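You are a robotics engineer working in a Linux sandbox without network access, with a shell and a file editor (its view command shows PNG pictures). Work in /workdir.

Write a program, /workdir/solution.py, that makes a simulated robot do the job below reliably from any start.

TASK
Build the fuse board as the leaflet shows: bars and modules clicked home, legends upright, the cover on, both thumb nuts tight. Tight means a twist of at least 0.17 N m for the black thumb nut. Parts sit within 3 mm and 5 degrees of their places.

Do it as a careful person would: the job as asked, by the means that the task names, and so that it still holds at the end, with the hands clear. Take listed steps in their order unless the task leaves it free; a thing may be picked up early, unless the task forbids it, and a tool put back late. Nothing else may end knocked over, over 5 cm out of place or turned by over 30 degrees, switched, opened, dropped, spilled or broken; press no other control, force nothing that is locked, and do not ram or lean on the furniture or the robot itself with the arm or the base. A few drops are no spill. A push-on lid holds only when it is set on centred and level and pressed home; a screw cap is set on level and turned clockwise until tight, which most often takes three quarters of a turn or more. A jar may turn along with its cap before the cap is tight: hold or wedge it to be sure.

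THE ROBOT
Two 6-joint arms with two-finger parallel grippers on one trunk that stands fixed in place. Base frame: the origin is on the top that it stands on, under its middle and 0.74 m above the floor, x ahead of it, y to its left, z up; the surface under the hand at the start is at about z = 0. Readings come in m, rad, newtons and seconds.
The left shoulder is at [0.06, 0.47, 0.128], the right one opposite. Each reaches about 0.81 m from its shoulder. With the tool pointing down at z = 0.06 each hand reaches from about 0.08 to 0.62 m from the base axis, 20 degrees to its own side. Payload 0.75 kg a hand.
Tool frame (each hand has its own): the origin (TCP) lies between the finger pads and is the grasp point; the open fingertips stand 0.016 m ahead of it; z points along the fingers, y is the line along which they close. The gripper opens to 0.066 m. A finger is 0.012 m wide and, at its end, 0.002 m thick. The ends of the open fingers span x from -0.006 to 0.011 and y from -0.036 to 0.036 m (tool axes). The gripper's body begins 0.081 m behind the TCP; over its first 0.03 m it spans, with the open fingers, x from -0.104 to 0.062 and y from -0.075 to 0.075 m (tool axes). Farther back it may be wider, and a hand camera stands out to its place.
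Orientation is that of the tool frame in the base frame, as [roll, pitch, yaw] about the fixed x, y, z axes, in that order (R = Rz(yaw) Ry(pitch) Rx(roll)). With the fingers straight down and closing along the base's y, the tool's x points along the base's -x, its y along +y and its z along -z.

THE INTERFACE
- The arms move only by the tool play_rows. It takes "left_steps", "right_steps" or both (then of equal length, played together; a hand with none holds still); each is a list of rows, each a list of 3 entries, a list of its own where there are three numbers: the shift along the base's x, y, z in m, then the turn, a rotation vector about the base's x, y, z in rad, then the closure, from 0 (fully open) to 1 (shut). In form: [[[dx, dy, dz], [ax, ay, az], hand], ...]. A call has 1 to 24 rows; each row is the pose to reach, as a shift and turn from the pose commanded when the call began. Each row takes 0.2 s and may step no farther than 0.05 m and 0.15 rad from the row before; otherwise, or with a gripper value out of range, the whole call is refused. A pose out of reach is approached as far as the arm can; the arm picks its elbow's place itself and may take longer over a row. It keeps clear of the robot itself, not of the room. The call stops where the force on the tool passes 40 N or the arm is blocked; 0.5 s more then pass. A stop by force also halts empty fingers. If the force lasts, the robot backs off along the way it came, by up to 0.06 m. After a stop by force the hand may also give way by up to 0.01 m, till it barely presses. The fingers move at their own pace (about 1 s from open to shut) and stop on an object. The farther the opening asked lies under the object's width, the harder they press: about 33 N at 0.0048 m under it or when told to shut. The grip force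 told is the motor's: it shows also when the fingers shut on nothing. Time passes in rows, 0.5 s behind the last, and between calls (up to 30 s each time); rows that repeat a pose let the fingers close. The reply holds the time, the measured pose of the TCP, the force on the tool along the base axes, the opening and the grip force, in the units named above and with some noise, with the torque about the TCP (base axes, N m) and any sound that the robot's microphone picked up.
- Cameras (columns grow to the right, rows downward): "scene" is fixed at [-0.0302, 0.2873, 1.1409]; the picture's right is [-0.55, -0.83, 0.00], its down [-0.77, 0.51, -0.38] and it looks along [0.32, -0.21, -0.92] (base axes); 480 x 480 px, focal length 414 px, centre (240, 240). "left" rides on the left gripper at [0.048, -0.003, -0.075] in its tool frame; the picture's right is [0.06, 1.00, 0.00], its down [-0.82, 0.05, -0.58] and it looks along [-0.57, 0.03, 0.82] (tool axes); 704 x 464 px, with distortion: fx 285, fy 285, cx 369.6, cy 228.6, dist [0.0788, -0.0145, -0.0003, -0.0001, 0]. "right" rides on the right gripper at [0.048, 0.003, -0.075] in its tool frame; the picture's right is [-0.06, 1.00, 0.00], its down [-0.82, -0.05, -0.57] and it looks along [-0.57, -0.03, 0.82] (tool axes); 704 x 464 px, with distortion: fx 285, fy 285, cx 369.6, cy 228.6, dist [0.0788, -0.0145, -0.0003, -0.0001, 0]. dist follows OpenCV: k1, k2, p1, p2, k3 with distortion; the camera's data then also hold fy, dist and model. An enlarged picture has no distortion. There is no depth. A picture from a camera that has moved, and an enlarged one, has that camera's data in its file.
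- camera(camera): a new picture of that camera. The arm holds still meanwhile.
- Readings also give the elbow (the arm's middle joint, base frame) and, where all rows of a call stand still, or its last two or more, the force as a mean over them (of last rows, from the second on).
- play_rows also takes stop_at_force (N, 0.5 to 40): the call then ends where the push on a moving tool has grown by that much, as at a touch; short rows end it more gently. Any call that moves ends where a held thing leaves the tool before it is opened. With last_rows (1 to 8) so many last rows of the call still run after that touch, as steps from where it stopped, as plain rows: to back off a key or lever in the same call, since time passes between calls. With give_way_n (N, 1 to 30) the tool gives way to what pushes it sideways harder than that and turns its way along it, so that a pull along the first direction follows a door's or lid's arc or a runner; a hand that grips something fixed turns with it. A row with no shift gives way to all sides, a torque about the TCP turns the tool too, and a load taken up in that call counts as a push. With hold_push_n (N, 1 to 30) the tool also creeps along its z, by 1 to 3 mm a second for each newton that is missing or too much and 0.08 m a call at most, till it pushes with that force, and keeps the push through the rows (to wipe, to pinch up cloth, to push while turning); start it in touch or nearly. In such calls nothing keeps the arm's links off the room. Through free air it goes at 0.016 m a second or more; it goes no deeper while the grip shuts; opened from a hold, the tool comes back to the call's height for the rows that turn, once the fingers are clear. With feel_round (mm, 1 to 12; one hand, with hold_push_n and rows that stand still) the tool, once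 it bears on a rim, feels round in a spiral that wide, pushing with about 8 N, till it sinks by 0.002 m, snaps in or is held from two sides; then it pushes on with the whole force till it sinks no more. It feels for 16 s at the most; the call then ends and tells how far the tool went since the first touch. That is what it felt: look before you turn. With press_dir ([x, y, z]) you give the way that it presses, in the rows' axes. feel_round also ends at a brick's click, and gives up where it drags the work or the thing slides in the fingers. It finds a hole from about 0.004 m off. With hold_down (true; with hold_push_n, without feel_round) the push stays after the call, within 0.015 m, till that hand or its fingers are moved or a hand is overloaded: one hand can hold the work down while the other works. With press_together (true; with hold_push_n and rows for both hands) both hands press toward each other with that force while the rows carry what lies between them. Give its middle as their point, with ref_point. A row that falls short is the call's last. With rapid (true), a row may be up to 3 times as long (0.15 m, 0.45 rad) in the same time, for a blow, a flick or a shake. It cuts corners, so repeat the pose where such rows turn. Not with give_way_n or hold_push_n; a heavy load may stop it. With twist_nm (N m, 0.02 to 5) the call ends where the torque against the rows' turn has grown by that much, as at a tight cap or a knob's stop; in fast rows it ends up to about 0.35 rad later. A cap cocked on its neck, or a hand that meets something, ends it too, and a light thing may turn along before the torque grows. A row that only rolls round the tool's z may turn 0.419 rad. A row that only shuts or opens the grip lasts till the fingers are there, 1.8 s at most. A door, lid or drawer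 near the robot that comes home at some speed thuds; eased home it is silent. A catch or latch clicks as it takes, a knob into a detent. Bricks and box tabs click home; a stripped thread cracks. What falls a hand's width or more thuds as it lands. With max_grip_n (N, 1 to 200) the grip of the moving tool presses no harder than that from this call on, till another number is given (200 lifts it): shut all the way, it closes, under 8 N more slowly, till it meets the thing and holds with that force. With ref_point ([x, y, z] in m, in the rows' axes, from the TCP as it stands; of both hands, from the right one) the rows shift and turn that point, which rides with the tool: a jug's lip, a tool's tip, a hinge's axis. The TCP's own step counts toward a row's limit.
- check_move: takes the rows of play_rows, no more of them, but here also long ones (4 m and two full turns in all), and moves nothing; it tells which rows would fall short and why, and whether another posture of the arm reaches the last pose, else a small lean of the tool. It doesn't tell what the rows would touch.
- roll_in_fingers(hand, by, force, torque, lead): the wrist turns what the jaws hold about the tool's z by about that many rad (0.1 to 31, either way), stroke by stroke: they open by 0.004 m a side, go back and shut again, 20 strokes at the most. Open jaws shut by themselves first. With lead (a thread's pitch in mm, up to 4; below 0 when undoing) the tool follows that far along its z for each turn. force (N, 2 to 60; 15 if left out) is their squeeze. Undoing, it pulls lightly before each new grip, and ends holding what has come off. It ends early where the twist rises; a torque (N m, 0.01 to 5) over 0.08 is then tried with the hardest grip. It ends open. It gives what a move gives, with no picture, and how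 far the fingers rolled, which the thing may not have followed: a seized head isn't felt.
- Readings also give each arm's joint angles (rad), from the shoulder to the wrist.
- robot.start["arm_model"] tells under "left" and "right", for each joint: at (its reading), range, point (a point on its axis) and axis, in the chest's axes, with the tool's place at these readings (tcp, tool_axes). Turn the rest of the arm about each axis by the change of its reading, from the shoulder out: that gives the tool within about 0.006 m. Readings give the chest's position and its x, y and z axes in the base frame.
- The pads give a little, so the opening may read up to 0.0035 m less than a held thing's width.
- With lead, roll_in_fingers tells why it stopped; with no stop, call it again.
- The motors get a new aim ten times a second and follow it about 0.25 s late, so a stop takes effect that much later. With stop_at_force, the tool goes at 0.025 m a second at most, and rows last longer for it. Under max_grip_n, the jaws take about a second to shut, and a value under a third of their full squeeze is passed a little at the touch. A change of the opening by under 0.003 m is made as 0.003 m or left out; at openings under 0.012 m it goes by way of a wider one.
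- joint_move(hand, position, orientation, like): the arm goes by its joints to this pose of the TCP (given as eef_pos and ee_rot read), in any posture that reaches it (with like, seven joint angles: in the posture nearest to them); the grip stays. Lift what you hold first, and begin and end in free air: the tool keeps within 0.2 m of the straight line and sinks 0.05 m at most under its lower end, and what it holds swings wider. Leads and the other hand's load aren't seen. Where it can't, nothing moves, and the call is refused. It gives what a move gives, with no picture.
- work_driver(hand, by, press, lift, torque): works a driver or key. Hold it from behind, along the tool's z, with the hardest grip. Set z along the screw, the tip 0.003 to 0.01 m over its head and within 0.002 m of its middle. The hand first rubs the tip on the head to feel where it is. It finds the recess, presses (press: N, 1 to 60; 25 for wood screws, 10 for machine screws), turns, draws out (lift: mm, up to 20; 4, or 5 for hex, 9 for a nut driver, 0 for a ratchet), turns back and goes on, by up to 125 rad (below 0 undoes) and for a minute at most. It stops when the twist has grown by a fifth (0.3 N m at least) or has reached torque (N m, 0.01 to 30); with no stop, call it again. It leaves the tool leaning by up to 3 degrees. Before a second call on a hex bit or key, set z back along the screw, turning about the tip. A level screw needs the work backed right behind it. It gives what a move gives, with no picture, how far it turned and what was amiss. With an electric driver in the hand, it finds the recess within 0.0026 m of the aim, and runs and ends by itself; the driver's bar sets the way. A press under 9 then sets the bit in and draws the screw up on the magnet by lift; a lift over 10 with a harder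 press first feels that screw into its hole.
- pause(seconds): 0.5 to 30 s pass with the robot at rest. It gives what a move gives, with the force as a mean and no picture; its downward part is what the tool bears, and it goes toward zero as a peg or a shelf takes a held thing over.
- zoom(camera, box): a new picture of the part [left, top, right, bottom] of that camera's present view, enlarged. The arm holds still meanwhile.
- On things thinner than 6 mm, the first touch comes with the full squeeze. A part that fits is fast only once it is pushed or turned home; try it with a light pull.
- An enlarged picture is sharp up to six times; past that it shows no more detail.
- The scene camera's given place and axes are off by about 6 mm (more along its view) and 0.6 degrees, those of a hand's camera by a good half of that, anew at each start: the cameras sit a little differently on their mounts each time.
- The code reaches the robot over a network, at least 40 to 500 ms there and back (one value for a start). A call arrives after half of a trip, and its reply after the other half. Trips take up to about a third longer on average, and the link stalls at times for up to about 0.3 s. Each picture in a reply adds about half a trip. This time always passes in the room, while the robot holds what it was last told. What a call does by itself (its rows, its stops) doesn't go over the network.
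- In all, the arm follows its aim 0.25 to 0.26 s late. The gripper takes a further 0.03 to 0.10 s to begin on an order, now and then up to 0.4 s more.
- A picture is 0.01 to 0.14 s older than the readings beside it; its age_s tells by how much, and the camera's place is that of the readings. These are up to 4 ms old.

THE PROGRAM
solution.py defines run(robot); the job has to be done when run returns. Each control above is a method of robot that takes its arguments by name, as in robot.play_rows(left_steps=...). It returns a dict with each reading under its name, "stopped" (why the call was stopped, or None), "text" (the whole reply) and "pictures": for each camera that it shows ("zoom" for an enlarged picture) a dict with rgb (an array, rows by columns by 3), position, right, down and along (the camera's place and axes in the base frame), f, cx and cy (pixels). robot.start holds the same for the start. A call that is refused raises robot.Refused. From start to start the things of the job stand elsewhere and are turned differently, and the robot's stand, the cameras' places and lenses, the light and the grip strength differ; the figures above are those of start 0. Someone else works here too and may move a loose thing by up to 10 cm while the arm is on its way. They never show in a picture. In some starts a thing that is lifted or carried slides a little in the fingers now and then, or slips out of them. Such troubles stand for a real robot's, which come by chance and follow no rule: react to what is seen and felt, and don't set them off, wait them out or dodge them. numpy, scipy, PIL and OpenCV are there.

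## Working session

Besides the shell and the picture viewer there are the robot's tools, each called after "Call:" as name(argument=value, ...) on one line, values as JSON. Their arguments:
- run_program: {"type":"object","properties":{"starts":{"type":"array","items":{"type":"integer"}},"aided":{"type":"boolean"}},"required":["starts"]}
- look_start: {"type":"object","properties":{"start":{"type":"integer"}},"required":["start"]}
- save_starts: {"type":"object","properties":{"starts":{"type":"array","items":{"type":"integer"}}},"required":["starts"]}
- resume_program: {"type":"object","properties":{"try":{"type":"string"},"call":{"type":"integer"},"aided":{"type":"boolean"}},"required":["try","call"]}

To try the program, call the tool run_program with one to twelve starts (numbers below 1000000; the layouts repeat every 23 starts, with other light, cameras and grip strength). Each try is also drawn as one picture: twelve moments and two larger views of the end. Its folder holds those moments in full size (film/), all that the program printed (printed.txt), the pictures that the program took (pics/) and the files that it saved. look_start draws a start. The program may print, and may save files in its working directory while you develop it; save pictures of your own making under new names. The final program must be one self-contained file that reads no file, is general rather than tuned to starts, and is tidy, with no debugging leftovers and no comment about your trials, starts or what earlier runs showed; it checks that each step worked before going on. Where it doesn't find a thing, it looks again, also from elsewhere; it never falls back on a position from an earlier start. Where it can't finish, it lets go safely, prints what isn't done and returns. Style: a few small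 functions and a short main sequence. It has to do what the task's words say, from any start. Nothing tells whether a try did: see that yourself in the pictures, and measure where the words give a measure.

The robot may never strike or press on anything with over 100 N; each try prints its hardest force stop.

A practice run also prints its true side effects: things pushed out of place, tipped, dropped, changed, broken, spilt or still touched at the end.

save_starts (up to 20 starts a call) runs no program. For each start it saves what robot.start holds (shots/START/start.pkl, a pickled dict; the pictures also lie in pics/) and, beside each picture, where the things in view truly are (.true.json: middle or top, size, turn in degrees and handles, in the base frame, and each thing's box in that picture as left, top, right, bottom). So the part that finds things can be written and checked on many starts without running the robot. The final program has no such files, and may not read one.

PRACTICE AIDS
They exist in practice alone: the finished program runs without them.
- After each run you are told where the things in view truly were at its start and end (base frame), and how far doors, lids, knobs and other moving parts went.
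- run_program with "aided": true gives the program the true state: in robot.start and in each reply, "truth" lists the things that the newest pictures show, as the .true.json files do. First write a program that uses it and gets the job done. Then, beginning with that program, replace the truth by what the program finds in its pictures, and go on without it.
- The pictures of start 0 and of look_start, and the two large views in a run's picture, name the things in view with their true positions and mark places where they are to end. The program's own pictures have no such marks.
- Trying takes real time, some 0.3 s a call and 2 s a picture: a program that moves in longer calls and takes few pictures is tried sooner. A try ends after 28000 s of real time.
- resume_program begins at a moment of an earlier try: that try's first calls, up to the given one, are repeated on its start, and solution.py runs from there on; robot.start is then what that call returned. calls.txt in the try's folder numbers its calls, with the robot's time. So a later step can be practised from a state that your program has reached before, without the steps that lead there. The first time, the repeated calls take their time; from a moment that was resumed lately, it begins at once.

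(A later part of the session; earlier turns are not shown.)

```bash
cd /workdir; cat src/f_bench.py src/g_find.py
```

```text
# ---------------------------------------------------------------- the bench, and ways through it

MAT_TOP, CRUISE = .009, .105


class Bench:
    """Both arms, the box and the parts that have been found."""

    def __init__(self, robot):
        self.arms, self.box, self.parts = [Arm(robot, "left"), Arm(robot, "right")], None, []
        self.lost_at, self.rng = None, np.random.default_rng(0)

    def other(self, arm):
        return self.arms[arm is self.arms[0]]

    def floors(self):
        return [(MAT, self.box), (TABLE, self.box)]

    def assembly(self):
        return [(BOX, self.box)] + [(part.kind.shape, part.T) for part in self.parts if part.seated]

    def loose(self, but=None):
        return [part for part in self.parts if not part.seated and part not in (but, *(arm.held for arm in self.arms))]

    def obstacles(self, but=None):
        return self.assembly() + [(part.kind.shape, part.T) for part in self.loose(but)] + [(LEAFLET, self.box)]

    def things(self, but=None):
        """Shape and pose of all that is known to rest on the bench."""
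        return [] if self.box is None else self.obstacles(but) + self.floors()


def hand(T, opening):
    return [(fingers(round(opening / MM), .6), T), (PALM, T)]


def load(arm, T):
    return [(arm.held.kind.shape, T @ inv(arm.grip))] if arm.held else []


def limbs(arm, q):
    base = arm.frames(q, arm.error)[0] @ arm.shoulder
    return [(shape, base @ T) for shape, T in zip(ARM_LINKS, links(q))]


def body(arm, q):
    """Shape and pose of the hand, of what it holds and of the arm's links."""
    T = arm.tool(q)
    return hand(T, arm.opening) + load(arm, T) + limbs(arm, q)


def trunk(arm):
    return [(TRUNK, arm.frames(arm.q, arm.error)[0])]


def clearance(some, others, enough=.02):
    """The narrowest gap between two lists of things; wider gaps than enough are not measured."""
    for (a, A), (b, B) in itertools.product(some, others):
        T = inv(B) @ A
        middle, half = apply(T, a.middle), abs(T[:3, :3]) @ (a.high - a.low) / 2
        if (abs(middle - b.middle) < half + (b.high - b.low) / 2 + enough).all():
            for shape, points in ((b, apply(T, a.frame)), (a, apply(inv(T), b.frame))):
                points = points[(abs(points - shape.middle) < (shape.high - shape.low) / 2 + max(enough, 0)).all(1)]
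                enough = shape.outside(points).min(initial=enough)
    return enough


def lowest(things):
    return min(apply(T, shape.frame)[:, 2].min() for shape, T in things)


def between(arm, stops, shift, turn):
    """Joint readings from stop to stop, so close that the tool moves by about this shift or turn."""
    path = []
    for a, b in zip(stops, stops[1:]):
        poses = [arm.told(a + (b - a) * t) for t in np.linspace(0, 1, 9)]
        n = int(8 * max(max(apart(A, B) / [shift, turn]) for A, B in zip(poses, poses[1:]))) + 1
        path += [a + (b - a) * (k + 1) / n for k in range(n)]
    return path


def route(bench, arm, start, goal):
    """Stops of a free way from start to goal, grown from both ends: wide of everything, and high up except near the ends."""
    obstacles, rng = bench.things() + body(bench.other(arm), bench.other(arm).q), np.random.default_rng(0)

    def room(q):
        things = body(arm, q)
        return np.array([lowest(things[:-2]), min(clearance(things, obstacles), clearance(things[:-2], trunk(arm)))])

    def free(a, b, climb):
        for q in rng.permutation(between(arm, [a, b], .015, .08)):
            needs = [there + apart(T, arm.tool(q)) @ [1, .05] * np.array([climb, .08]) for T, there in ends]
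            if (room(q) < np.min([*needs, [CRUISE, .016]], axis=0) - [.003, .0015]).any():
                return False
        return True

    ends, trees = [(arm.tool(q), room(q)) for q in (start, goal)], ([[start]], [[goal]])
    if free(start, goal, .7):
        return [start, goal]
    for attempt in range(600):
        tree, climb, wild = trees[attempt % 2], .7 * (attempt < 400), min(attempt // 2, 10) / 10 * rng.random()
        way = tree[rng.integers(len(tree))][:3]
        step = wild * rng.normal([0, 0, .04, 0, 0, 0], [.08, .08, .04, .3, .3, .3])
        step[2] += (1 - wild) * max(0, CRUISE + .015 - room(way[-1])[0])
        q = arm.solve(moved(arm.tool(way[-1]), step))
        if q is not None and free(way[-1], q, climb):
            tree.append(way + [q])
            if free(trees[0][-1][-1], trees[1][-1][-1], climb):
                return trees[0][-1] + trees[1][-1][::-1]
    raise Setback(f"no free way for the {arm.side} arm")


def travel(bench, arm, goal):
    path = between(arm, route(bench, arm, arm.q, goal), .04, .12)
    arm.move(path + path[-1:])


def park(bench, arm):
    """Takes the arm out of the other's way."""
    goal = arm.joints(pose([.28, .92 * arm.shoulder[1, 3], .3], rot(Y * np.pi)))
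    if abs(goal - arm.q).max() > .1:
        travel(bench, arm, goal)


# ---------------------------------------------------------------- finding things

TOLERANCE = [.14, .04, .021] + np.linalg.norm(TINTS[:, 1:], axis=1, keepdims=True) * [0, .16, .13]
CELL = 4 * MM


class Part:
    def __init__(self, kind, T):
        self.kind, self.T, self.seated, self.sure = kind, T, False, False


def misfit(tints, shade):
    """How far each tint is from each paint, in any light between full and its shade."""
    d = abs(tints[:, None] - np.float32(shade[:, None, None] / 2 * X + TINTS))
    d[..., 0] = np.maximum(d[..., 0] - .3 - abs(shade[:, None]) / 2, 0)
    return ((d / np.float32(TOLERANCE)) ** 2).sum(-1)


class Sight:
    """A view at half size, as evidence: what each pixel looks like, and how well the known things explain it."""

    def __init__(self, view, things):
        self.view, self.free, self.pixel = view, view.free[:-1:2, ::2] > 0, view.T[2, 3] / view.f * 2
        self.size, self.free = np.array(self.free.shape[::-1]), self.free.ravel()
        uv = np.mgrid[:self.size[1], :self.size[0]][::-1].reshape(2, -1).T * 2 + .5
        image = cv2.resize(view.image[:2 * self.size[1]], self.size, interpolation=cv2.INTER_AREA)
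        self.rays, tints = view.rays(uv), (np.log(image.reshape(-1, 3) - 6) @ TO_TINT).astype(np.float32)
        ground = view.T[:3, 3] + self.rays * (view.T[2, 3] - .02) / np.maximum(-self.rays[:, 2:], .01)
        self.free &= (abs(ground[:, :2] - [.35, .03]) < [.33, .56]).all(1)
        self.far, self.paint, _ = cast(view.T[:3, 3], self.rays, things)
        tints -= self.white(tints)
        self.match = 1 / (1 + (misfit(tints, self.shade(tints)) / 5) ** 2)
        self.match[:, PAINT["unknown"]] = self.match[:, PAINT["mat"]:PAINT["wood"] + 1].max(1)
        self.add([])

    def add(self, things):
        far, paint, _ = cast(self.view.T[:3, 3], self.rays, things)
        self.paint, self.far = np.where(far < self.far, paint, self.paint), np.minimum(far, self.far)
        self.explained = self.match[np.arange(len(self.paint)), self.paint]

    def worth(self, shape, T):
        """The area that a thing at this pose would explain anew."""
        far, paint, _ = cast(self.view.T[:3, 3], self.rays, [(shape, T)])
        cells = np.flatnonzero(self.free & (far < self.far + 3 * MM))
        return (self.match[cells, paint[cells]] - self.explained[cells]).sum()

    def hints(self, kind, size):
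        """How much each pixel hints at the middle of an unknown patch of the kind's colour; wide patches count for less."""
        hint = (self.match[:, kind.key] - self.explained).clip(0) ** 2 * self.free
        middle, around = (self.blur(hint, k * size) for k in (1, 5))
        return middle ** 3 * self.pixel ** 2 / (around + .01)

    def blur(self, values, size):
        return cv2.blur(values.reshape(self.size[::-1]), (int(size / self.pixel) + 1,) * 2).ravel()

    def shade(self, tints):
        """How much darker than they should be the box, the mat and the table are around each pixel."""
        off = tints - TINTS[self.paint]
        weight = self.free * (self.paint < 3) / (1 + ((off / TOLERANCE[self.paint])[:, 1:] ** 2).sum(1) / 4) ** 2
        return self.blur(weight * off[:, 0], .04) / (self.blur(weight, .04) + .03)

    def white(self, tints):
        """The tint of white here: that which makes most of the view white, mat or wood, best where it should be."""
        some = np.random.default_rng(0).choice(len(tints), 500, p=(self.free + 1e-6) / (self.free + 1e-6).sum())
        tints, paint = tints[some], self.paint[some]
        guesses = np.vstack([(tints[:120, None] - TINTS[:3]).reshape(-1, 3), [4.8, .1, .03]]).astype(np.float32)
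        guesses = guesses[(abs(guesses[:, 1:] - [.1, .03]) < [.3, .08]).all(1)]
        d = (((tints - guesses[:, None])[:, :, None] - TINTS[:3]) ** 2 / (TOLERANCE[:3] + [.15, 0, 0]) ** 2).sum(-1)
        votes = (np.where(np.arange(3) == paint[:, None], 1, .5) / (1 + d / 2)).max(2).sum(1)
        return guesses[np.argsort(-votes)[:5]].mean(0)


def likeness(sights, kind, poses, count):
    """For each pose: the area that a part there would explain anew, and the share of it that has the right colour."""
    shape = kind.shape
    P, normals, paint, area = surface(shape, count)
    sums, classes = np.zeros((4, len(poses), 2)), np.c_[np.ones(len(P)), paint == kind.key].astype(np.float32)
    for sight in sights:
        view = sight.view
        T = (inv(view.T) @ poses).astype(np.float32)
        uv = view.pixels(T[:, :3, :3] @ shape.middle + T[:, :3, 3])
        margin = view.f * shape.radius / np.maximum(T[:, 2, 3:], .01)
        near = np.flatnonzero((abs(uv - sight.size) < sight.size + margin).all(1))
        C = (T[near, :3, :3] @ P.T.astype(np.float32) + T[near, :3, 3:]).transpose(0, 2, 1)
        u, v = np.clip(view.pixels(C) / 2 + .25, 0, sight.size - 1).astype(int).transpose(2, 0, 1)
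        cells, far = v * sight.size[0] + u, np.linalg.norm(C, axis=2)
        eyes = -np.einsum("nij,ni->nj", T[near, :3, :3], T[near, :3, 3])
        facing = np.maximum(eyes @ normals.T - (P * normals).sum(1), 0) / far
        shown = facing * (sight.free[cells] & (sight.far[cells] > far - 3 * MM))
        sums[:, near] += np.array([shown * sight.match[cells, paint], shown * sight.explained[cells], shown,
                                   shown / (facing.sum(1, keepdims=True) + 1e-9)]) @ classes
    match, explained, seen, views = sums
    right = match / (seen + 1e-6)
    return (match - explained)[:, 0] * area / (views[:, 0] + .7) * right[:, 1], right.min(1)


def height_map(things):
    """The height of the highest thing over each cell of the bench, with its walls drawn in by a cell."""
    xy, eye = np.mgrid[0:.7:CELL, -.7:.7:CELL].transpose(1, 2, 0), np.array([.35, 0, 60])
    rays = np.c_[xy.reshape(-1, 2), np.zeros(xy[..., 0].size)] - eye
    rays /= np.linalg.norm(rays, axis=1, keepdims=True)
    heights = (eye[2] + cast(eye, rays, things)[0] * rays[:, 2]).clip(0).reshape(xy.shape[:2])
    return cv2.erode(heights, np.ones((2, 2)))


def grounded(poses, shape, heights):
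    """The poses, raised or lowered till the shape rests on the height map."""
    P = (poses[:, :3, :3] @ surface(shape, 200)[0].T + poses[:, :3, 3:]).transpose(1, 0, 2)
    i, j = (np.clip((P[k] + .7 * k) / CELL + .5, 0, heights.shape[k] - 1).astype(int) for k in (0, 1))
    poses[:, 2, 3] += (heights[i, j] - P[2]).max(1)
    return poses


def guesses(sights, kind, rests, heights, rng, count=8000):
    """Resting poses that lay the kind's telling colour on patches of that colour which nothing explains."""
    P, _, paint, _ = surface(kind.shape, 1000)
    P = P[paint == kind.key]
    hints = np.cumsum(np.concatenate([sight.hints(kind, 2 * np.median(P.std(0))) for sight in sights]))
    pixels = np.searchsorted(hints, rng.uniform(0, hints[-1], count))
    rays = np.vstack([s.rays for s in sights])[pixels]
    eyes = np.repeat([s.view.T[:3, 3] for s in sights], [len(s.rays) for s in sights], axis=0)[pixels]
    poses = np.tile(np.eye(4), (count, 1, 1))
    poses[:, :3, :3] = Rotation.from_rotvec(rng.uniform(0, 2 * np.pi, (count, 1)) * Z).as_matrix() @ rng.choice(rests, count)
    marks = P.mean(0) + (rng.choice(P, count) - P.mean(0)) * rng.random((count, 1))
    marks = np.einsum("nij,nj->ni", poses[:, :3, :3], marks)
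    z = MAT_TOP + marks[:, 2] - (poses[:, 2, :3] @ kind.shape.frame[::5].T).min(1)
    poses[:, :3, 3] = eyes + rays * ((z - eyes[:, 2]) / rays[:, 2].clip(max=-.2))[:, None] - marks
    return grounded(poses, kind.shape, heights)


def distinct(poses, scores, shape, most):
    """Indices of the best poses that differ from each other."""
    middles, scores, kept = poses[:, :3, :3] @ shape.middle + poses[:, :3, 3], scores.copy(), []
    while len(kept) < most and scores.max() > 0:
        k = scores.argmax()
        far = np.linalg.norm(middles - middles[k], axis=1) / shape.radius
        alike = abs((poses[:, :3, :3] * poses[k, :3, :3]).sum(1)).min(1) > .9
        scores *= np.where(far > 1, 1, np.where(alike & (far < .3), 0, .82))
        kept.append(k)
    return kept


def candidates(sights, kind, rests, heights, rng):
    """Likely poses of a kind, by colour alone: many guesses, the best of them bettered step by step."""
    shape, poses = kind.shape, guesses(sights, kind, rests, heights, rng)
    scores = likeness(sights, kind, poses, 200)[0]
    for most, size in ((120, 1), (90, .8), (60, .6), (40, .4), (30, .3), (24, .2)):
        kept = distinct(poses, scores, shape, most)
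        if not kept:
            return []
        poses = np.repeat(poses[kept], 1200 // most, axis=0)
        steps = rng.normal(0, size, (len(poses), 6)) * np.r_[[shape.radius / 7] * 3, .2, .2, .2]
        steps[(rng.random(len(poses)) < .7) | (shape.radius > .1), 3:5] = 0
        steps[::1200 // most] = 0
        middles = poses[:, :3, :3] @ shape.middle + poses[:, :3, 3]
        poses[:, :3, :3] = Rotation.from_rotvec(steps[:, 3:]).as_matrix() @ poses[:, :3, :3]
        poses[:, :3, 3] = middles + steps[:, :3] - poses[:, :3, :3] @ shape.middle
        scores = likeness(sights, kind, grounded(poses, shape, heights), 300)[0] * usual(kind, poses)
    return list(poses[distinct(poses, scores, shape, 8 + 4 * len(kind.seats))])


def usual(kind, poses):
    """Less than 1 for poses that lean, or that the kind does not like to rest in."""
    up = poses[..., 2, :3]
    return (1 - .4 * np.arccos(abs(up).max(-1).clip(0, 1))) * np.where((up @ np.array(kind.rests)[:, 2].T).max(-1) > .7, 1, .7)


def variants(kind):
    """Moves that leave a part looking much the same: half turns within its bounds, and slides along it."""
    shape, axes = kind.shape, (0 * Z, Y, X, Z)[:4 if kind.folds == 1 else 2]
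    turns = [pose(shape.middle, rot(axis * np.pi)) @ pose(-shape.middle) for axis in axes]
    return turns + [pose(way * .1 * X * (shape.high - shape.low)) for way in (-1, 1)]


def fit_part(views, shape, T, others, cov):
    """The pose of one thing by its edges, and the share of them that is matched."""
    middle = pose(apply(T, shape.middle))
    found, _, share = fit(views, [(shape, T)], others, middle, cov)
    return found @ inv(middle) @ T, share


def best_sights(sights, shape, T, most=3):
    """The sights that show the thing largest."""
    P = apply(T, shape.frame[::7])
    size = np.array([v.sees(v.project(P)).mean() ** 2 * v.f / np.linalg.norm(v.T[:3, 3] - P.mean(0))
                     for v in (sight.view for sight in sights)])
    return [sights[k] for k in np.argsort(-size)[:most] if size[k] > 0]


def confirm(sights, kind, T, others, doubt=1):
    """Fits a guessed pose by its edges, and takes the variant of it that looks best; gives the share matched too."""
    sights, shape = best_sights(sights, kind.shape, T), kind.shape
    for _ in range(2):
        T, share = fit_part([sight.view for sight in sights], shape, T, others, doubt ** 2 * spread(2 + shape.radius / MM / 30, 6 / doubt ** .5))
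        if share < .2 or shape is GROMMET and abs(T[2, 2]) < .6:
            break
        poses = np.array([T @ move for move in variants(kind)])
        best = np.argmax([sum(sight.worth(shape, P) for sight in sights) for P in poses] * usual(kind, poses))
        T = poses[best]
        if best == 0:
            break
    return T, share


def levelled(shape, T):
    """The pose, made level if it nearly is."""
    up = np.round(T[2, :3])
    tilt = np.cross(T[:3, :3] @ up, Z)
    if np.linalg.norm(up) > 1 or np.linalg.norm(tilt) > 4 * DEG:
        return T
    return moved(T @ pose(shape.middle), np.r_[0, 0, 0, tilt]) @ pose(-shape.middle)


def choose(sights, pool, things, heights, wanted):
    """Takes from a pool of (kind, pose) those that hold up, the most deserving first."""
    queue = [[np.inf, kind, T, None] for kind, T in pool]
    while queue:
        entry = queue.pop(np.argmax([entry[0] for entry in queue]))
        merit, kind, T, share = entry
        gain, right = np.ravel(likeness(sights, kind, T[None], 2000))
        if kind not in wanted or right < .43 or gain < .05 * np.sort(kind.shape.high - kind.shape.low)[1:].prod():
            continue
        afloat = T[2, 3] - grounded(np.array([T]), kind.shape, heights)[0, 2, 3]
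        now = gain * usual(kind, T) * (share or .6) ** 2 / (1 + (afloat / .01) ** 2)
        if now < .9 * merit:
            queue.append([now, kind, T, share])
        elif share is None:
            T, share = confirm(sights, kind, T, things)
            FOUND(kind.name, T, share, gain, right)
            queue += [[np.inf, kind, T, share]] * int(share * right > .16 or share > .25)
        else:
            FOUND("=> " + kind.name, T, share, gain, right)
            wanted.remove(kind)
            things.append((kind.shape, T))
            for sight in sights:
                sight.add(things[-1:])
            yield Part(kind, levelled(kind.shape, T) if kind is not BOX_KIND else T)


def discover(views, things, wanted):
    """Looks in the views for these kinds (one entry a part), beside the known things. Gives the parts found."""
    sights, found, rng = [Sight(view, things) for view in views], [], np.random.default_rng(len(things))
    things, wanted = list(things), list(wanted)
    for turn, colours in enumerate(("white", "red yellow purple blue green orange", "shell grey black", None, None)):
        kinds = [kind for kind in dict.fromkeys(wanted) if not colours or kind.key in map(PAINT.get, colours.split())]
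        heights, pool = height_map(things) if kinds else None, []
        for kind in kinds:
            rests = kind.rests + (ON_X + ON_Y + UPSIDE_DOWN) * int(turn == 4 and kind.shape.radius < .08)
            pool += [(kind, T) for T in candidates(sights, kind, rests, heights, rng)]
        found += choose(sights, pool, things, heights, wanted)
    return found
```

```bash
cd /workdir; cat src/h_look.py src/k_main.py x_main1.py x_dev.py
```

```text
# ---------------------------------------------------------------- looking

SIGHT_LINE = rot(-Y * 13 * DEG)


def snap(arm, points=None):
    """An enlarged picture of the points, or of all the space before the fingers; its pose is in the tool frame."""
    size = np.array(arm.eye.free.shape[::-1])
    uv = np.array([[150, 0], [590, 0]]) if points is None else arm.eye.pixels(apply(inv(arm.tool() @ arm.mount), points))
    low, high = uv.min(0).clip(0, size), uv.max(0).clip(0, size)
    half = size / 2 * np.clip(max((high - low + 40) / size), .3, .98)
    middle = np.clip((low + high) / 2, half, size - half)
    view = View(arm.robot.zoom(camera=arm.side, box=np.r_[middle - half, middle + half].astype(int).tolist())["pictures"]["zoom"])
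    view.T = arm.mount
    return view


def place_view(bench, arm, view):
    """Gives the view its pose on the bench, and masks the robot in it."""
    other, view.T = bench.other(arm), arm.tool() @ arm.mount
    robot = [(fingers(round(arm.opening / MM), 1.2), arm.tool()), *hand(other.tool(), other.opening),
             *limbs(other, other.q), *trunk(arm)]
    view.hide(apply(inv(view.T) @ T, corners) for shape, T in robot for corners in shape.corners)
    return view


def calibrate(bench, arm, view):
    """Corrects the view's pose, and the arm's errors, by the box and what is seated in it; gives the share matched."""
    doubt, built, T = arm.expect(), bench.assembly(), arm.tool()
    others = bench.things()[len(built):] + [thing for a in bench.arms for thing in load(a, a.tool())]
    if outline(place_view(bench, arm, view), built, others)[5].sum() < 800:
        return 0
    found, doubt, share = fit([view], built, others, T, doubt)
    LOG("cal", arm.side, share, gap(found, T) / U)
    if share > .3:
        arm.learn(T @ inv(found) @ T, doubt)
        view.T = arm.tool() @ arm.mount
    return share


def look(bench, arm, points=None):
    view = snap(arm, points)
    calibrate(bench, arm, view)
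    return view


def find_camera(arm, view):
    """Puts the camera where the open fingertips in its picture say that it sits on the hand."""
    T, doubt, share = fit([view], [(FINGERTIPS, np.eye(4))], [], np.eye(4), arm.mount_doubt, rounds=4)
    LOG("mount", share, T[:3, 3] / MM)
    if share > .25:
        arm.mount, arm.mount_doubt = inv(T) @ arm.mount, doubt + spread(.2, .01)


def viewpoint(bench, arm, point, distance, slant=(0, 0), rolls=range(-180, 180, 20)):
    """Joint readings at which the camera sees the point from this far, slanted from above as near as it can be."""
    found, toward = [], (arm.shoulder[:3, 3] - point) * [1, 1, 0]
    for lean, roll in itertools.product((0, .15, .3, .5, .8), rolls):
        back = np.r_[slant, 1] + lean * toward / np.linalg.norm(toward)
        back /= np.linalg.norm(back)
        R = rot(np.cross(Z, back) / np.sinc(np.arccos(back[2]) / np.pi)) @ rot(Z * roll * DEG) @ rot(Y * np.pi) @ SIGHT_LINE.T
        q = arm.solve(pose(point + distance * back - R @ arm.mount[:3, 3], R))
        if q is not None:
            found.append((6 * lean + abs(q - arm.q).max(), q))
    for _, q in sorted(found, key=lambda f: f[0]):
        things = body(arm, q)
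        if min(clearance(things, bench.things()), clearance(things[:-2], trunk(arm))) > .019:
            return q
    raise Setback(f"the {arm.side} arm finds no place to look from")


def look_from(bench, arm, *where):
    travel(bench, arm, viewpoint(bench, arm, *where))
    return snap(arm)


def align(bench, arm, point):
    """Seeks the box about this point, and calibrates the arm and its camera against it. Tells whether that held up."""
    arm.forget()
    view, side = look_from(bench, arm, point, .38, (0, 0), (-15, 0, 15)), np.sign(arm.shoulder[1, 3])
    find_camera(arm, view)
    boxes = [part.T for part in discover([place_view(bench, arm, view)], [], [BOX_KIND, COVER_KIND]) if part.kind is BOX_KIND]
    if not boxes:
        return False
    if bench.box is None:
        bench.box = pose([*boxes[0][:2, 3], MAT_TOP], rot(Z * np.arctan2(*boxes[0][1::-1, 0])))
    arm.learn(bench.box @ inv(boxes[0]) @ arm.tool(), spread(2, .5))
    calibrate(bench, arm, view)
    for slant, roll in (((-.3, .3 * side), -90), ((.1, .3 * side), -150), ((-.4, 0), 30)):
        view = look_from(bench, arm, bench.box[:3, 3], .24, slant, side * roll + np.array([-20, 0, 20]))
        find_camera(arm, view)
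        if calibrate(bench, arm, view) < .38:
            return False
        SHOW("align", view, bench)
    return True


def find_box(bench):
    """Calibrates both arms against the box, and centres the bench's frame on the robot."""
    for arm in bench.arms:
        park(bench, bench.other(arm))
        for x, y in ((.32, .03), (.3, -.06), (.3, .12), (.25, 0), (.38, 0)):
            if arm is bench.arms[0]:
                bench.box = None
            if align(bench, arm, np.array([x, y, 0])):
                break
        else:
            raise Setback("the box is not found")
        if arm is bench.arms[0]:
            arm.error[16], height = 0, arm.error[16]
            bench.box = inv(arm.frames(arm.q, arm.error)[0]) @ bench.box
            arm.error[14:18] = 0, 0, height, 0


def search(bench, views):
    """Adds the missing parts that these views show."""
    missing = [kind for kind in KINDS for _ in range(len(kind.seats) - sum(part.kind is kind for part in bench.parts))]
    found = discover(views, bench.things(), missing)
    bench.parts += found
    SHOW("search", views, bench)
    return found


def survey(bench):
    """Looks over the whole bench for the missing parts, from other sides each time."""
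    views, slant = [], bench.rng.uniform([-.25, -.2], [.1, .2]) * bool(bench.parts)
    for arm in bench.arms[::-1]:
        park(bench, bench.other(arm))
        for x, y in ((.47, .1), (.32, .12), (.17, .14), (.17, .33), (.32, .38), (.47, .38)):
            views.append(look_from(bench, arm, np.array([x, y * np.sign(arm.shoulder[1, 3]), .02]), .36, slant, (-15, 0, 15)))
            calibrate(bench, arm, views[-1])
    search(bench, views)


def nearest_arm(bench, point):
    arm = bench.arms[int(point[1] < 0)]
    park(bench, bench.other(arm))
    return arm


def search_about(bench, point):
    """Looks from three sides for the missing parts near a point."""
    arm, views = nearest_arm(bench, point), []
    for slant in [(-.3, 0), (.1, .3), (.1, -.3)] + bench.rng.uniform(-.1, .1, (3, 2)):
        views.append(look_from(bench, arm, point, .3, slant))
        calibrate(bench, arm, views[-1])
    for part in search(bench, views):
        part.sure = True


def locate(bench, kind, seat):
    """The loose part of this kind at the seat, else the leftmost.

    One that is missing is sought where it was last, then all over, and then with all loose parts told apart anew.
    """
    if bench.lost_at is not None:
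        point, bench.lost_at = bench.lost_at, None
        search_about(bench, point)
    for attempt in range(4):
        parts = [part for part in bench.loose() if part.kind is kind]
        if parts:
            return max(parts, key=lambda part: part.T[1, 3] + (apart(part.T, seat)[0] < .04))
        if attempt == 2:
            bench.parts = [part for part in bench.parts if part.seated or part.kind is COVER_KIND]
        if attempt < 3:
            survey(bench)
    raise Setback(f"no {kind.name} is to be seen")


def lose(bench, part):
    bench.parts.remove(part)
    bench.lost_at = apply(part.T, part.kind.shape.middle) * [1, 1, 0] + .02 * Z


def measure(view, part, others):
    """The part's pose in this view, if it is about where it should be; else None."""
    sights, found = [Sight(view, others)], []
    for doubt in (1, 3):
        T, share = confirm(sights, part.kind, part.T, others, doubt)
        right = likeness(sights, part.kind, T[None], 2000)[1][0]
        SHOW("part", view, [(part.kind.shape, T)], others, part.kind.name, share, right, gap(part.T, T) / U)
        found += [(share * right / doubt ** .15, T)] * int(share > .2 and right > .25)
        if share > .4 and right > .6:
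            break
    return max(found, key=first, default=(0, None))[1]


def see_part(bench, arm, part):
    """Measures a part that lies before the hand, or that the other hand offers."""
    shape, giver, before = part.kind.shape, bench.other(arm), part.T
    view = look(bench, arm, apply(part.T, shape.middle) + block(-1, 1, -1, 1, 0, 0) * (shape.radius + .01))
    T = measure(view, part, bench.things(part))
    if giver.held is part:
        part.T = before if T is None else T
        giver.grip = inv(part.T) @ before @ giver.grip
    elif T is None:
        lose(bench, part)
        raise Setback(f"the {part.kind.name} is not where it was")
    else:
        T, ray = levelled(shape, T), normalised(apply(T, shape.middle) - view.T[:3, 3])
        height = clearance([(shape, T)], bench.floors())
        part.T = shifted(T, ray * height / 2) if abs(height) < .004 else T
    if apart(before, part.T)[1] > 25 * DEG:
        raise Setback(f"the {part.kind.name} lies otherwise than it seemed")


def see_load(bench, arm):
    """Measures where the hand is, and how its part lies in it."""
    part, shape, found = arm.held, arm.held.kind.shape, []
    view = look(bench, arm, apply(arm.tool() @ inv(arm.grip), shape.frame) if shape is COVER else None)
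    for doubt in (1, 4):
        cov = spread([1.5 * doubt, .4, 1.5 * doubt], [1, 2.5 * doubt, 1], arm.tool())
        T, share = fit_part([view], shape, arm.tool() @ inv(arm.grip), bench.things(), cov)
        SHOW("load", view, [(shape, T), *bench.assembly()], bench.things()[len(bench.assembly()):], part.kind.name, share, gap(inv(arm.grip), inv(arm.tool()) @ T) / U)
        found.append((share / doubt ** .1, T))
        if share > .45:
            break
    share, T = max(found, key=first)
    if share > .15:
        arm.grip = inv(T) @ arm.tool()
    part.T = arm.tool() @ inv(arm.grip)


def clear_hands(bench):
    for arm in bench.arms:
        free_hand(bench, arm)
        park(bench, arm)


def run(robot):
    bench, steps = Bench(robot), [(kind, seat) for kind in KINDS for seat in kind.seats]
    try:
        persist(bench, find_box, tries=3)
        persist(bench, survey)
        while steps:
            kind, seat = steps[0]
            if kind.name == "red main switch":
                with suppress(Setback):
                    persist(bench, stage_nuts, tries=4)
            persist(bench, mount, kind, bench.box @ seat)
            steps.pop(0)
    except Setback as trouble:
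        print(f"Stopped because {trouble}. Not done: {', '.join(kind.name for kind, _ in steps)}.")
    try:
        persist(bench, clear_hands, tries=3)
    except Setback as trouble:
        print(f"The hands are not clear: {trouble}.")
def save_state(bench, step):
    arms = [{k: v if k != "eye" else dict(f=v.f, centre=v.centre, free=np.zeros(v.free.shape, bool), T=v.T) for k, v in a.__dict__.items() if k not in ("robot", "reply", "held")} for a in bench.arms]
    pickle.dump(dict(box=bench.box, parts=[(p.kind.name, p.T, p.seated) for p in bench.parts], arms=arms, step=step, t=DEV["t"]), open("st%02d.pkl" % step, "wb"))
STEPS = [(kind, seat) for kind in KINDS for seat in kind.seats]
def restore(robot):
    import glob
    for f in sorted(glob.glob("/workdir/runs/*/st[0-9][0-9].pkl"))[::-1]:
        d = pickle.load(open(f, "rb"))
        if abs(d["t"] - robot.start["t"]) < 15 and all(abs(np.delete(robot.start[a["side"] + "_joint angles"], 2) * a["signs"] - a["q"]).max() < .01 for a in d["arms"]):
            bench = Bench.__new__(Bench); bench.rng = np.random.default_rng(1); bench.box, bench.lost_at, bench.arms, bench.parts = d["box"], None, [], []
            for a in d["arms"]:
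                arm = Arm.__new__(Arm); arm.__dict__.update(a); arm.robot, arm.held, arm.synced = robot, None, False; arm.read(robot.start); bench.arms.append(arm)
                arm.eye = View.__new__(View); arm.eye.__dict__.update(a["eye"])
            for n, T, s in d["parts"]:
                bench.parts.append(Part([k for k in KINDS if k.name == n][0], T)); bench.parts[-1].seated = s
            LOG("restored", f)
            return bench, d["step"]
def run(robot):
    done = ""
    try:
        if robot.start["t"] > 1:
            bench, step0 = restore(robot); DEV['bench'] = bench
        else:
            bench, step0 = Bench(robot), 0; DEV['bench'] = bench
            find_box(bench)
            LOG("box", bench.box[:3, 3] / MM, turn_of(bench.box) / DEG)
            survey(bench)
            pickle.dump(dict(box=bench.box, parts=[(p.kind.name, p.T) for p in bench.parts], arms=[(a.error, a.mount, a.q) for a in bench.arms]), open("state.pkl", "wb"))
        for step, (kind, seat) in enumerate(STEPS):
            if step < step0 or step not in TODO: continue
            save_state(bench, step)
            LOG("=====", step, kind.name, round(time.time() - DEV["t0"]))
            try:
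                if step == 7: persist(bench, stage_nuts, tries=4)
                persist(bench, mount, kind, bench.box @ seat, tries=TRIES)
                done += "+"
            except Setback as s:
                done += "-"; LOG("FAILED", s)
                persist(bench, clear_hands, tries=2)
                for p in bench.loose():
                    if p.kind is kind and apart(p.T, bench.box @ seat)[0] < .01: p.seated = True
        for arm in bench.arms: park(bench, arm)
    except Exception:
        LOG(traceback.format_exc()); print(traceback.format_exc().strip().split('\n')[-1][:100])
    pickle.dump(MOVES, open('moves.pkl', 'wb'))
    print(done, round(time.time() - DEV["t0"]))
TODO, TRIES = range(0, 20), 7


import os, time, pickle, traceback
U = np.repeat([MM, DEG], 3)
DEV = dict(n=0, t0=time.time(), t=0, calls=0, log=open("log.txt", "w", buffering=1))
def _f(a):
    if isinstance(a, np.ndarray): return "[" + " ".join(_f(x) for x in a.ravel()) + "]"
    if isinstance(a, (float, np.floating)): return ("%.2f" if abs(a) < 1 else "%.1f") % a
    return str(a)
def LOG(*a): DEV["log"].write("%5.0f c%d %s\n" % (DEV["t"], DEV["calls"], " ".join(_f(x) for x in a)))
def FOUND(name, T, share, gain, right):
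    if name.startswith("=>"): LOG(name, T[:3, 3] / MM, T[2, :3], share, gain * 1e6, right)
def CALL(arm, control, arguments):
    r = arm.reply; DEV["t"] = r["t"]; DEV["calls"] += 1
    rest = " | ".join(l for l in r["text"].split("\n") if not l.startswith(("left_", "right_", "chest", "t:", "left joints", "right joints", "heard", "stops so far", "stopped in")) and l.strip())
    if r["stopped"] or r.get("heard") or rest: LOG("REPLY", control, r["stopped"], r.get("heard", ""), rest[:260])
def _draw(v, things, others):
    a = np.ascontiguousarray(np.clip(255 * (v.rgb / 255.) ** .7, 0, 255).astype(np.uint8))
    P, uv, n, L, *_ = outline(v, things, others, 9999); t = np.c_[n[:, 1], -n[:, 0]] * np.minimum(L, 30)[:, None] * .2
    for p, q in zip(uv - t, uv + t): cv2.line(a, tuple(np.int32(p * 16)), tuple(np.int32(q * 16)), (255, 0, 255), 1, cv2.LINE_AA, 4)
    return a
def SHOW(tag, views, things, *rest):
    others = []
    if isinstance(things, Bench): th = things.things(); things, others = th[:-3], th[-3:]
    else: others, rest = rest[0], rest[1:]
    for v in views if isinstance(views, list) else [views]:
        DEV["n"] += 1; a = _draw(v, things, others)
        cv2.putText(a, "%d %s" % (DEV["n"], tag), (5, 20), 0, .6, (255, 255, 0), 2)
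        cv2.imwrite("s%03d.jpg" % DEV["n"], a[..., ::-1])
        names = {id(s): k for k, s in SHAPES.items()}
        pickle.dump(dict(tag=tag, png=cv2.imencode(".png", v.rgb)[1], f=v.f, centre=v.centre, T=v.T, free=np.packbits(v.free), shape=v.free.shape,
                         things=[(names.get(id(s)), T) for s, T in things], others=[(names.get(id(s)), T) for s, T in others]), open("s%03d.pkl" % DEV["n"], "wb"))
    LOG("#%d" % DEV["n"], tag, *rest)
SHAPES = dict(box=BOX, mat=MAT, table=TABLE, leaflet=LEAFLET, **{k.name: k.shape for k in KINDS})
MOVES = []
_play, _learn = Arm.play, Arm.learn
def play(self, aims, **options):
    d = dict(side=self.side, q0=self.q.copy(), aim0=self.aim.copy(), aims=np.array(aims), held=self.held and self.held.kind.name, way=self.way.copy(), t0=self.reply["t"])
    out = _play(self, aims, **options)
    d.update(q=self.q.copy(), t=self.reply["t"], force=self.force.copy(), c=DEV["calls"], bias=self.bias.copy()); MOVES.append(d)
    return out
def learn(self, T, doubt):
    MOVES.append(dict(side=self.side, seen=inv(DEV["bench"].box) @ T, doubt=doubt, q=self.q.copy(), aim=self.aim.copy(), way=self.way.copy(), c=DEV["calls"], held=self.held and self.held.kind.name))
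    _learn(self, T, doubt)
Arm.play, Arm.learn = play, learn
```

```bash
cd /workdir; cat src/i_plan.py; cat sheet.py ed.py; ls runs | tail -20; df -h /workdir | tail -1
```

```text
# ---------------------------------------------------------------- planning

PAD = np.array([4, 0, 10]) * MM
Pick = namedtuple("Pick", "arm grasp opening")
Move = namedtuple("Move", "pick goal seats handover", defaults=[None])


class Grasp:
    """A way to hold a part: the tool's pose G in the part's frame, the width between the pads, and how poor it is."""

    def __init__(self, G, width, cost=0):
        self.G, self.width, self.cost = G, width, cost


@lru_cache(None)
def grasps(kind):
    found, pad = [], PAD * [kind is not NUT_KIND, 1, 1]
    for axis, width, points in kind.pinches:
        for point, angle, y in itertools.product(np.array(points) * MM, range(0, 360, 10), (axis, -axis)):
            z = rot(axis * angle * DEG) @ (X if axis[2] else Z)
            R = np.array([np.cross(y, z), y, z]).T
            G = pose(point - R @ pad, R)
            if clearance(hand(G, (width + 4) * MM), [(kind.shape, np.eye(4))], MM) > .5 * MM:
                found.append(Grasp(G, width * MM, 15 * np.linalg.norm(point - np.array(points[0]) * MM)))
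    return found


def lean(T):
    """The angle by which the tool points away from straight down."""
    return np.arccos(np.clip(-T[2, 2], -1, 1))


def strain(arm, T):
    """How near to its limits the arm is at this tool pose."""
    q = arm.solve(T, .08)
    return np.inf if q is None else .3 * (((2 * q - LOWEST - HIGHEST) / (HIGHEST - LOWEST)) ** 4).sum()


def passable(arm, poses, opening, things, margin, slack=0):
    """Whether the arm can take these tool poses with its fingers this far from the things; slack eases all limits."""
    for T in poses:
        q = arm.solve(T, .02 if slack else .08)
        if (q is None or clearance(hand(T, opening)[:1], things, margin) < margin - slack
                or clearance([(PALM, T), *limbs(arm, q)], things, MM) < -slack or clearance([(PALM, T)], trunk(arm)) < .012 - slack):
            return False
    return True


def hovers(T, opening):
    """The high and the low pose from which the hand looks before it goes to T."""
    low = T @ pose(-.028 * Z)
    up = Z - .6 * T[:3, 2] * [1, 1, 0]
    return shifted(low, up * max(.02, CRUISE - lowest(hand(low, opening)))), low


def over(bench, kind, target, height):
    """The part's pose at this height on its way to the target; a module comes at a slant, to lie close to the last."""
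    return shifted(target, height * Z + kind.on_rail * bench.box[:3, 0] * (.07 * height - MM))


def release_opening(width):
    return max(.014, width + .005)


class Planner:
    """Seeks moves for one part, toward its seat, on the bench as it is now."""

    def __init__(self, bench, part, seat):
        self.bench, self.part, self.kind, self.shape, self.seat = bench, part, part.kind, part.kind.shape, seat
        self.obstacles, self.floors, self.things = bench.obstacles(part), bench.floors(), bench.things(part)
        self.targets, self.insertion, self.spots = map(lru_cache(None), (self.targets, self.insertion, self.spots))

    def opening(self, arm, grasp, T, slack=0):
        """How wide the hand opens to take the part at pose T by this grasp, or None if it cannot."""
        tool = shifted(T, -Z * clearance([(self.shape, T)], self.floors, 0)) @ grasp.G
        if not passable(arm, [tool], grasp.width + .01, self.floors, .7 * MM, slack):
            return None
        for more, margin in ((.018, .003), (.012, .002), (.007, .001)):
            opening = min(.066, max(.015, grasp.width + more))
            high, low = hovers(tool, opening)
            way = [tool, tool @ pose(-.012 * Z), low, moved(low, gap(low, high) / 3), high, shifted(tool, .015 * Z), shifted(tool, .04 * Z)]
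            if passable(arm, way, opening, self.obstacles, margin, slack):
                return opening

    def picks(self, T, later=lambda arm, grasp: 0, serves=lambda arm, grasp: True):
        """The ways that serve to take the part from pose T, best first, counting what each costs later on."""
        options = [(arm, grasp) for grasp in grasps(self.kind) if lean(T @ grasp.G) < 50 * DEG
                   for arm in self.bench.arms if later(arm, grasp) < np.inf]
        costs = [grasp.cost + lean(T @ grasp.G) + strain(arm, T @ grasp.G) + later(arm, grasp) for arm, grasp in options]
        for k in np.argsort(costs)[:np.isfinite(costs).sum()]:
            opening = serves(*options[k]) and self.opening(*options[k], T)
            if opening:
                yield Pick(*options[k], opening)

    def targets(self, arm, grasp):
        """The part's right poses at the seat, each with its cost to the arm at this grasp, best first."""
        poses = [self.seat @ pose(R=rot(Z * 2 * np.pi * k / self.kind.folds)) for k in range(self.kind.folds)]
        steep = lean(grasp.G) < (1 if self.kind is NUT_KIND else 31) * DEG
        return sorted(((1.5 * lean(grasp.G) + strain(arm, T @ grasp.G) if steep else np.inf, T) for T in poses), key=first)

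    def clear_way(self, arm, grasp, target, slack=0):
        """Whether the hand has room to bring the part to the target and to let go there."""
        way = [over(self.bench, self.kind, target, height) @ grasp.G for height in (0, .01, .03, CRUISE - target[2, 3])]
        return all(passable(arm, way, opening, self.things, MM, slack) for opening in (grasp.width - .003, release_opening(grasp.width)))

    def insertion(self, arm, grasp):
        """The move's end if the arm can seat the part by this grasp: a list of one pose, else of none."""
        return next(([T] for cost, T in self.targets(arm, grasp) if cost < np.inf and self.clear_way(arm, grasp, T)), [])

    def seat_is_free(self):
        others = [(part.kind.shape, part.T) for part in self.bench.loose(self.part)]
        return (clearance([(self.shape, shifted(self.seat, height * Z)) for height in (0, .02)], others) > MM
                and any(self.insertion(arm, grasp) for grasp in grasps(self.kind) for arm in self.bench.arms))

    def directly(self, T):
        """The move that takes the part from pose T straight to its seat, or None."""
        for pick in self.picks(T, lambda arm, grasp: self.targets(arm, grasp)[0][0], self.insertion):
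            return Move(pick, self.insertion(pick.arm, pick.grasp)[0], True)

    def meeting(self, give, take):
        """A pose in the air at which the part can pass from one hand to the other, or None."""
        a, b = give.grasp.G[:3, 2], take.grasp.G[:3, 2]
        across, down, way = normalised(a - b), normalised(a + b), -Y * np.sign(give.arm.shoulder[1, 3])
        R = np.array([way, -Z, np.cross(way, -Z)]).T @ np.array([across, down, np.cross(across, down)])
        middle = (give.grasp.G[:3, 3] + take.grasp.G[:3, 3]) / 2
        poses = [pose([x, y, .15], rot(Z * yaw) @ rot(Y * tip) @ R) @ pose(-middle)
                 for x, y, yaw, tip in itertools.product((.25, .31), (-.03, .03), (0, -.4, .4), (0, -.3, .3))]
        for T in sorted(poses, key=lambda T: sum(strain(pick.arm, T @ pick.grasp.G) for pick in (give, take))):
            if all(passable(pick.arm, [T @ pick.grasp.G @ pose(-back * Z) for back in (0, .07)], pick.opening, self.things, .015)
                   for pick in (give, take)):
                return T

    def by_hands(self, T):
        """The move that takes the part from pose T and passes it to the hand that seats it, or None."""
        pairs = []
        for give in itertools.islice(self.picks(T, lambda arm, grasp: -grasp.cost), 40):
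            arm = self.bench.other(give.arm)
            for grasp in grasps(self.kind):
                if abs(give.grasp.G[:3, 2] @ grasp.G[:3, 2]) < .6 and self.insertion(arm, grasp):
                    take = Pick(arm, grasp, min(.066, grasp.width + .016))
                    room = clearance(hand(give.grasp.G, give.opening), hand(grasp.G, take.opening), .014)
                    cost = grasp.cost + self.targets(arm, grasp)[0][0] + lean(T @ give.grasp.G) / 2 - 60 * room
                    pairs += [(cost, give, take)] * int(room > .006)
        for _, give, take in sorted(pairs, key=first)[:40]:
            place = self.meeting(give, take)
            if place is not None:
                return Move(give, self.insertion(take.arm, take.grasp)[0], True, (take, place))

    def spots(self):
        """Level points of the bench with room for the part: the roomiest, and those on its way, first."""
        heights, found = height_map(self.things + trunk(self.bench.arms[0])), []
        room = sum(cv2.distanceTransform(np.uint8(abs(heights - level) < 2 * MM), cv2.DIST_L2, 5) for level in (0, MAT_TOP))
        spots, room = np.c_[np.mgrid[0:.7:CELL, -.7:.7:CELL].reshape(2, -1).T, heights.ravel()], room.ravel() * CELL
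        merit = room.clip(0, max(.05, self.shape.radius)) - .08 * np.linalg.norm(spots - (self.part.T + self.seat)[:3, 3] / 2, axis=1)
        merit[(room < min(self.shape.radius, .025)) | (abs(spots[:, :2] - [.31, .03]) > [.19, .45]).any(1)] = -np.inf
        while len(found) < 8 and merit.max() > -np.inf:
            found.append(spots[merit.argmax()])
            merit[np.linalg.norm(spots - found[-1], axis=1) < .06] = -np.inf
        return found

    def resting_places(self, arm, grasp, rests):
        """Poses on the bench, in one of these rests, at which the arm can leave the part that it holds by this grasp."""
        options, rests = [], [R for R in rests if lean(pose(R=R) @ grasp.G) < 62 * DEG]
        for R, spot in itertools.product(rests, self.spots()):
            foot = pose(-R @ self.shape.middle * [1, 1, 0] - (self.shape.frame @ R[2]).min() * Z, R)
            poses = [pose(spot, rot(Z * yaw * DEG)) @ foot for yaw in range(0, 360, 30)]
            options += enumerate(sorted(poses, key=lambda T: strain(arm, T @ grasp.G)))
        for _, T in sorted(options, key=first):
            tool = T @ grasp.G
            way = [tool, shifted(tool, .03 * Z), shifted(tool, CRUISE * Z), tool @ pose(-.03 * Z)]
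            if (passable(arm, way, min(.066, grasp.width + .012), self.things, .002)
                    and clearance([(self.shape, T)], self.floors) > -MM and clearance([(self.shape, T)], self.obstacles) > .008):
                yield T

    def by_the_bench(self, T, rests, onward):
        """The move that takes the part from pose T and leaves it in one of these rests, where onward finds a next move."""
        def later(arm, grasp):
            least = min(lean(pose(R=R) @ grasp.G) for R in rests)
            return 1.2 * least if least < 62 * DEG else np.inf

        moves = (Move(pick, place, False) for pick in itertools.islice(self.picks(T, later), 5)
                 for place in itertools.islice(self.resting_places(pick.arm, pick.grasp, rests), 20))
        return next((move for move in itertools.islice(moves, 30) if onward(move.goal)), None)

    def soon(self, T):
        return self.directly(T) or self.by_the_bench(T, UPRIGHT, self.directly) or self.by_hands(T)

    def next_move(self):
        """The first move on the shortest way from where the part lies to its seat, or None."""
        return self.soon(self.part.T) or self.by_the_bench(self.part.T, self.kind.rests[::-1], self.soon)

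    def pushes(self, way):
        """Arms and tool poses from which the shut fingertips can shove the part by this shift."""
        part = [(self.shape, self.part.T)]
        start = apply(self.part.T, self.shape.middle) * [1, 1, 0] + Z * (lowest(part) + .004)
        poses = [pose(start, rot(tilt) @ rot(Z * yaw * DEG) @ rot(Y * np.pi)) @ pose([-.004, 0, -.015]) for yaw in range(0, 360, 30)
                 for tilt in [0 * Z] + [rot(Z * a * DEG) @ X * size for a in range(0, 360, 45) for size in (.3, .6)]]
        for cost, arm, T in sorted(((lean(T) + strain(arm, T), arm, T) for arm in self.bench.arms for T in poses), key=first):
            behind = (shifted(T, -normalised(way) * back) for back in np.arange(.008, self.shape.radius + .03, .003) if cost < np.inf)
            T = next((T for T in behind if clearance(hand(T, 0), part, .002) >= .002), None)
            if T is not None and passable(arm, [T, shifted(T, way / 2), shifted(T, way), *hovers(T, 0)], 0, self.things, MM):
                yield arm, T

    def next_shove(self):
        """The arm, its pose and the shift by which a part that cannot be taken is shoved to where it can, or None."""
        options = []
        for heading, length in itertools.product(range(0, 360, 20), (.02, .04)):
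            way = rot(Z * heading * DEG) @ X * length
            halfway, after = ([(self.shape, shifted(self.part.T, way * share + .003 * Z))] for share in (.5, 1))
            if clearance(halfway + after, self.things, 0) >= 0:
                room = clearance(after, self.obstacles, .04) - .2 * np.linalg.norm(after[0][1][:2, 3] - [.3, .03])
                options.append((-room - any(self.picks(shifted(self.part.T, way))), way))
        return next(((arm, T, way) for _, way in sorted(options, key=first) for arm, T in self.pushes(way)), None)
from tools import *
import sys
# sheet.py RUN cols scale ST:n,n-m ...
run,cols,scale=int(sys.argv[1]),int(sys.argv[2]),float(sys.argv[3]); out=[]
for a in sys.argv[4:]:
    st,ks=a.split(':'); d=sorted(glob.glob(f'/workdir/runs/{"%03d"%run if run else "*"}_start{st}'))[-1]
    for k in ks.split(','):
        k=list(map(int,k.split('-')))
        for n in range(k[0],k[-1]+1): out.append(im(d+'/s%03d.jpg'%n))
grid(out,cols,'/workdir/v/a.png',scale)
def sub(f,a,b):
    s=open('/workdir/src/'+f).read(); assert s.count(a)==1,(f,s.count(a),a[:60]); open('/workdir/src/'+f,'w').write(s.replace(a,b))
def fun(f,name,new,indent=''):
    """replace a whole function"""
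    import re
    s=open('/workdir/src/'+f).read()
    m=re.search(r'^'+indent+r'def '+name+r'\(.*?(?=^'+(indent+r'(?:def |@)|^' if indent else '')+r'(?:def |class |@|# ---|[A-Z_]+ ?[=,])|\Z)',s,re.S|re.M); assert m,name
    tail=m.group(0)[len(m.group(0).rstrip('\n')):]
    open('/workdir/src/'+f,'w').write(s[:m.start()]+(new.strip('\n')+tail if new else '')+s[m.end():])
015_start21
015_start22
016_start7
016_start8
017_start0
017_start2
017_start20
017_start7
018_start0
018_start2
018_start20
018_start7
019_start0
019_start1
019_start2
019_start20
019_start3
019_start4
019_start5
019_start6
/dev/vda        252G  3.4G   78G   5% /
```

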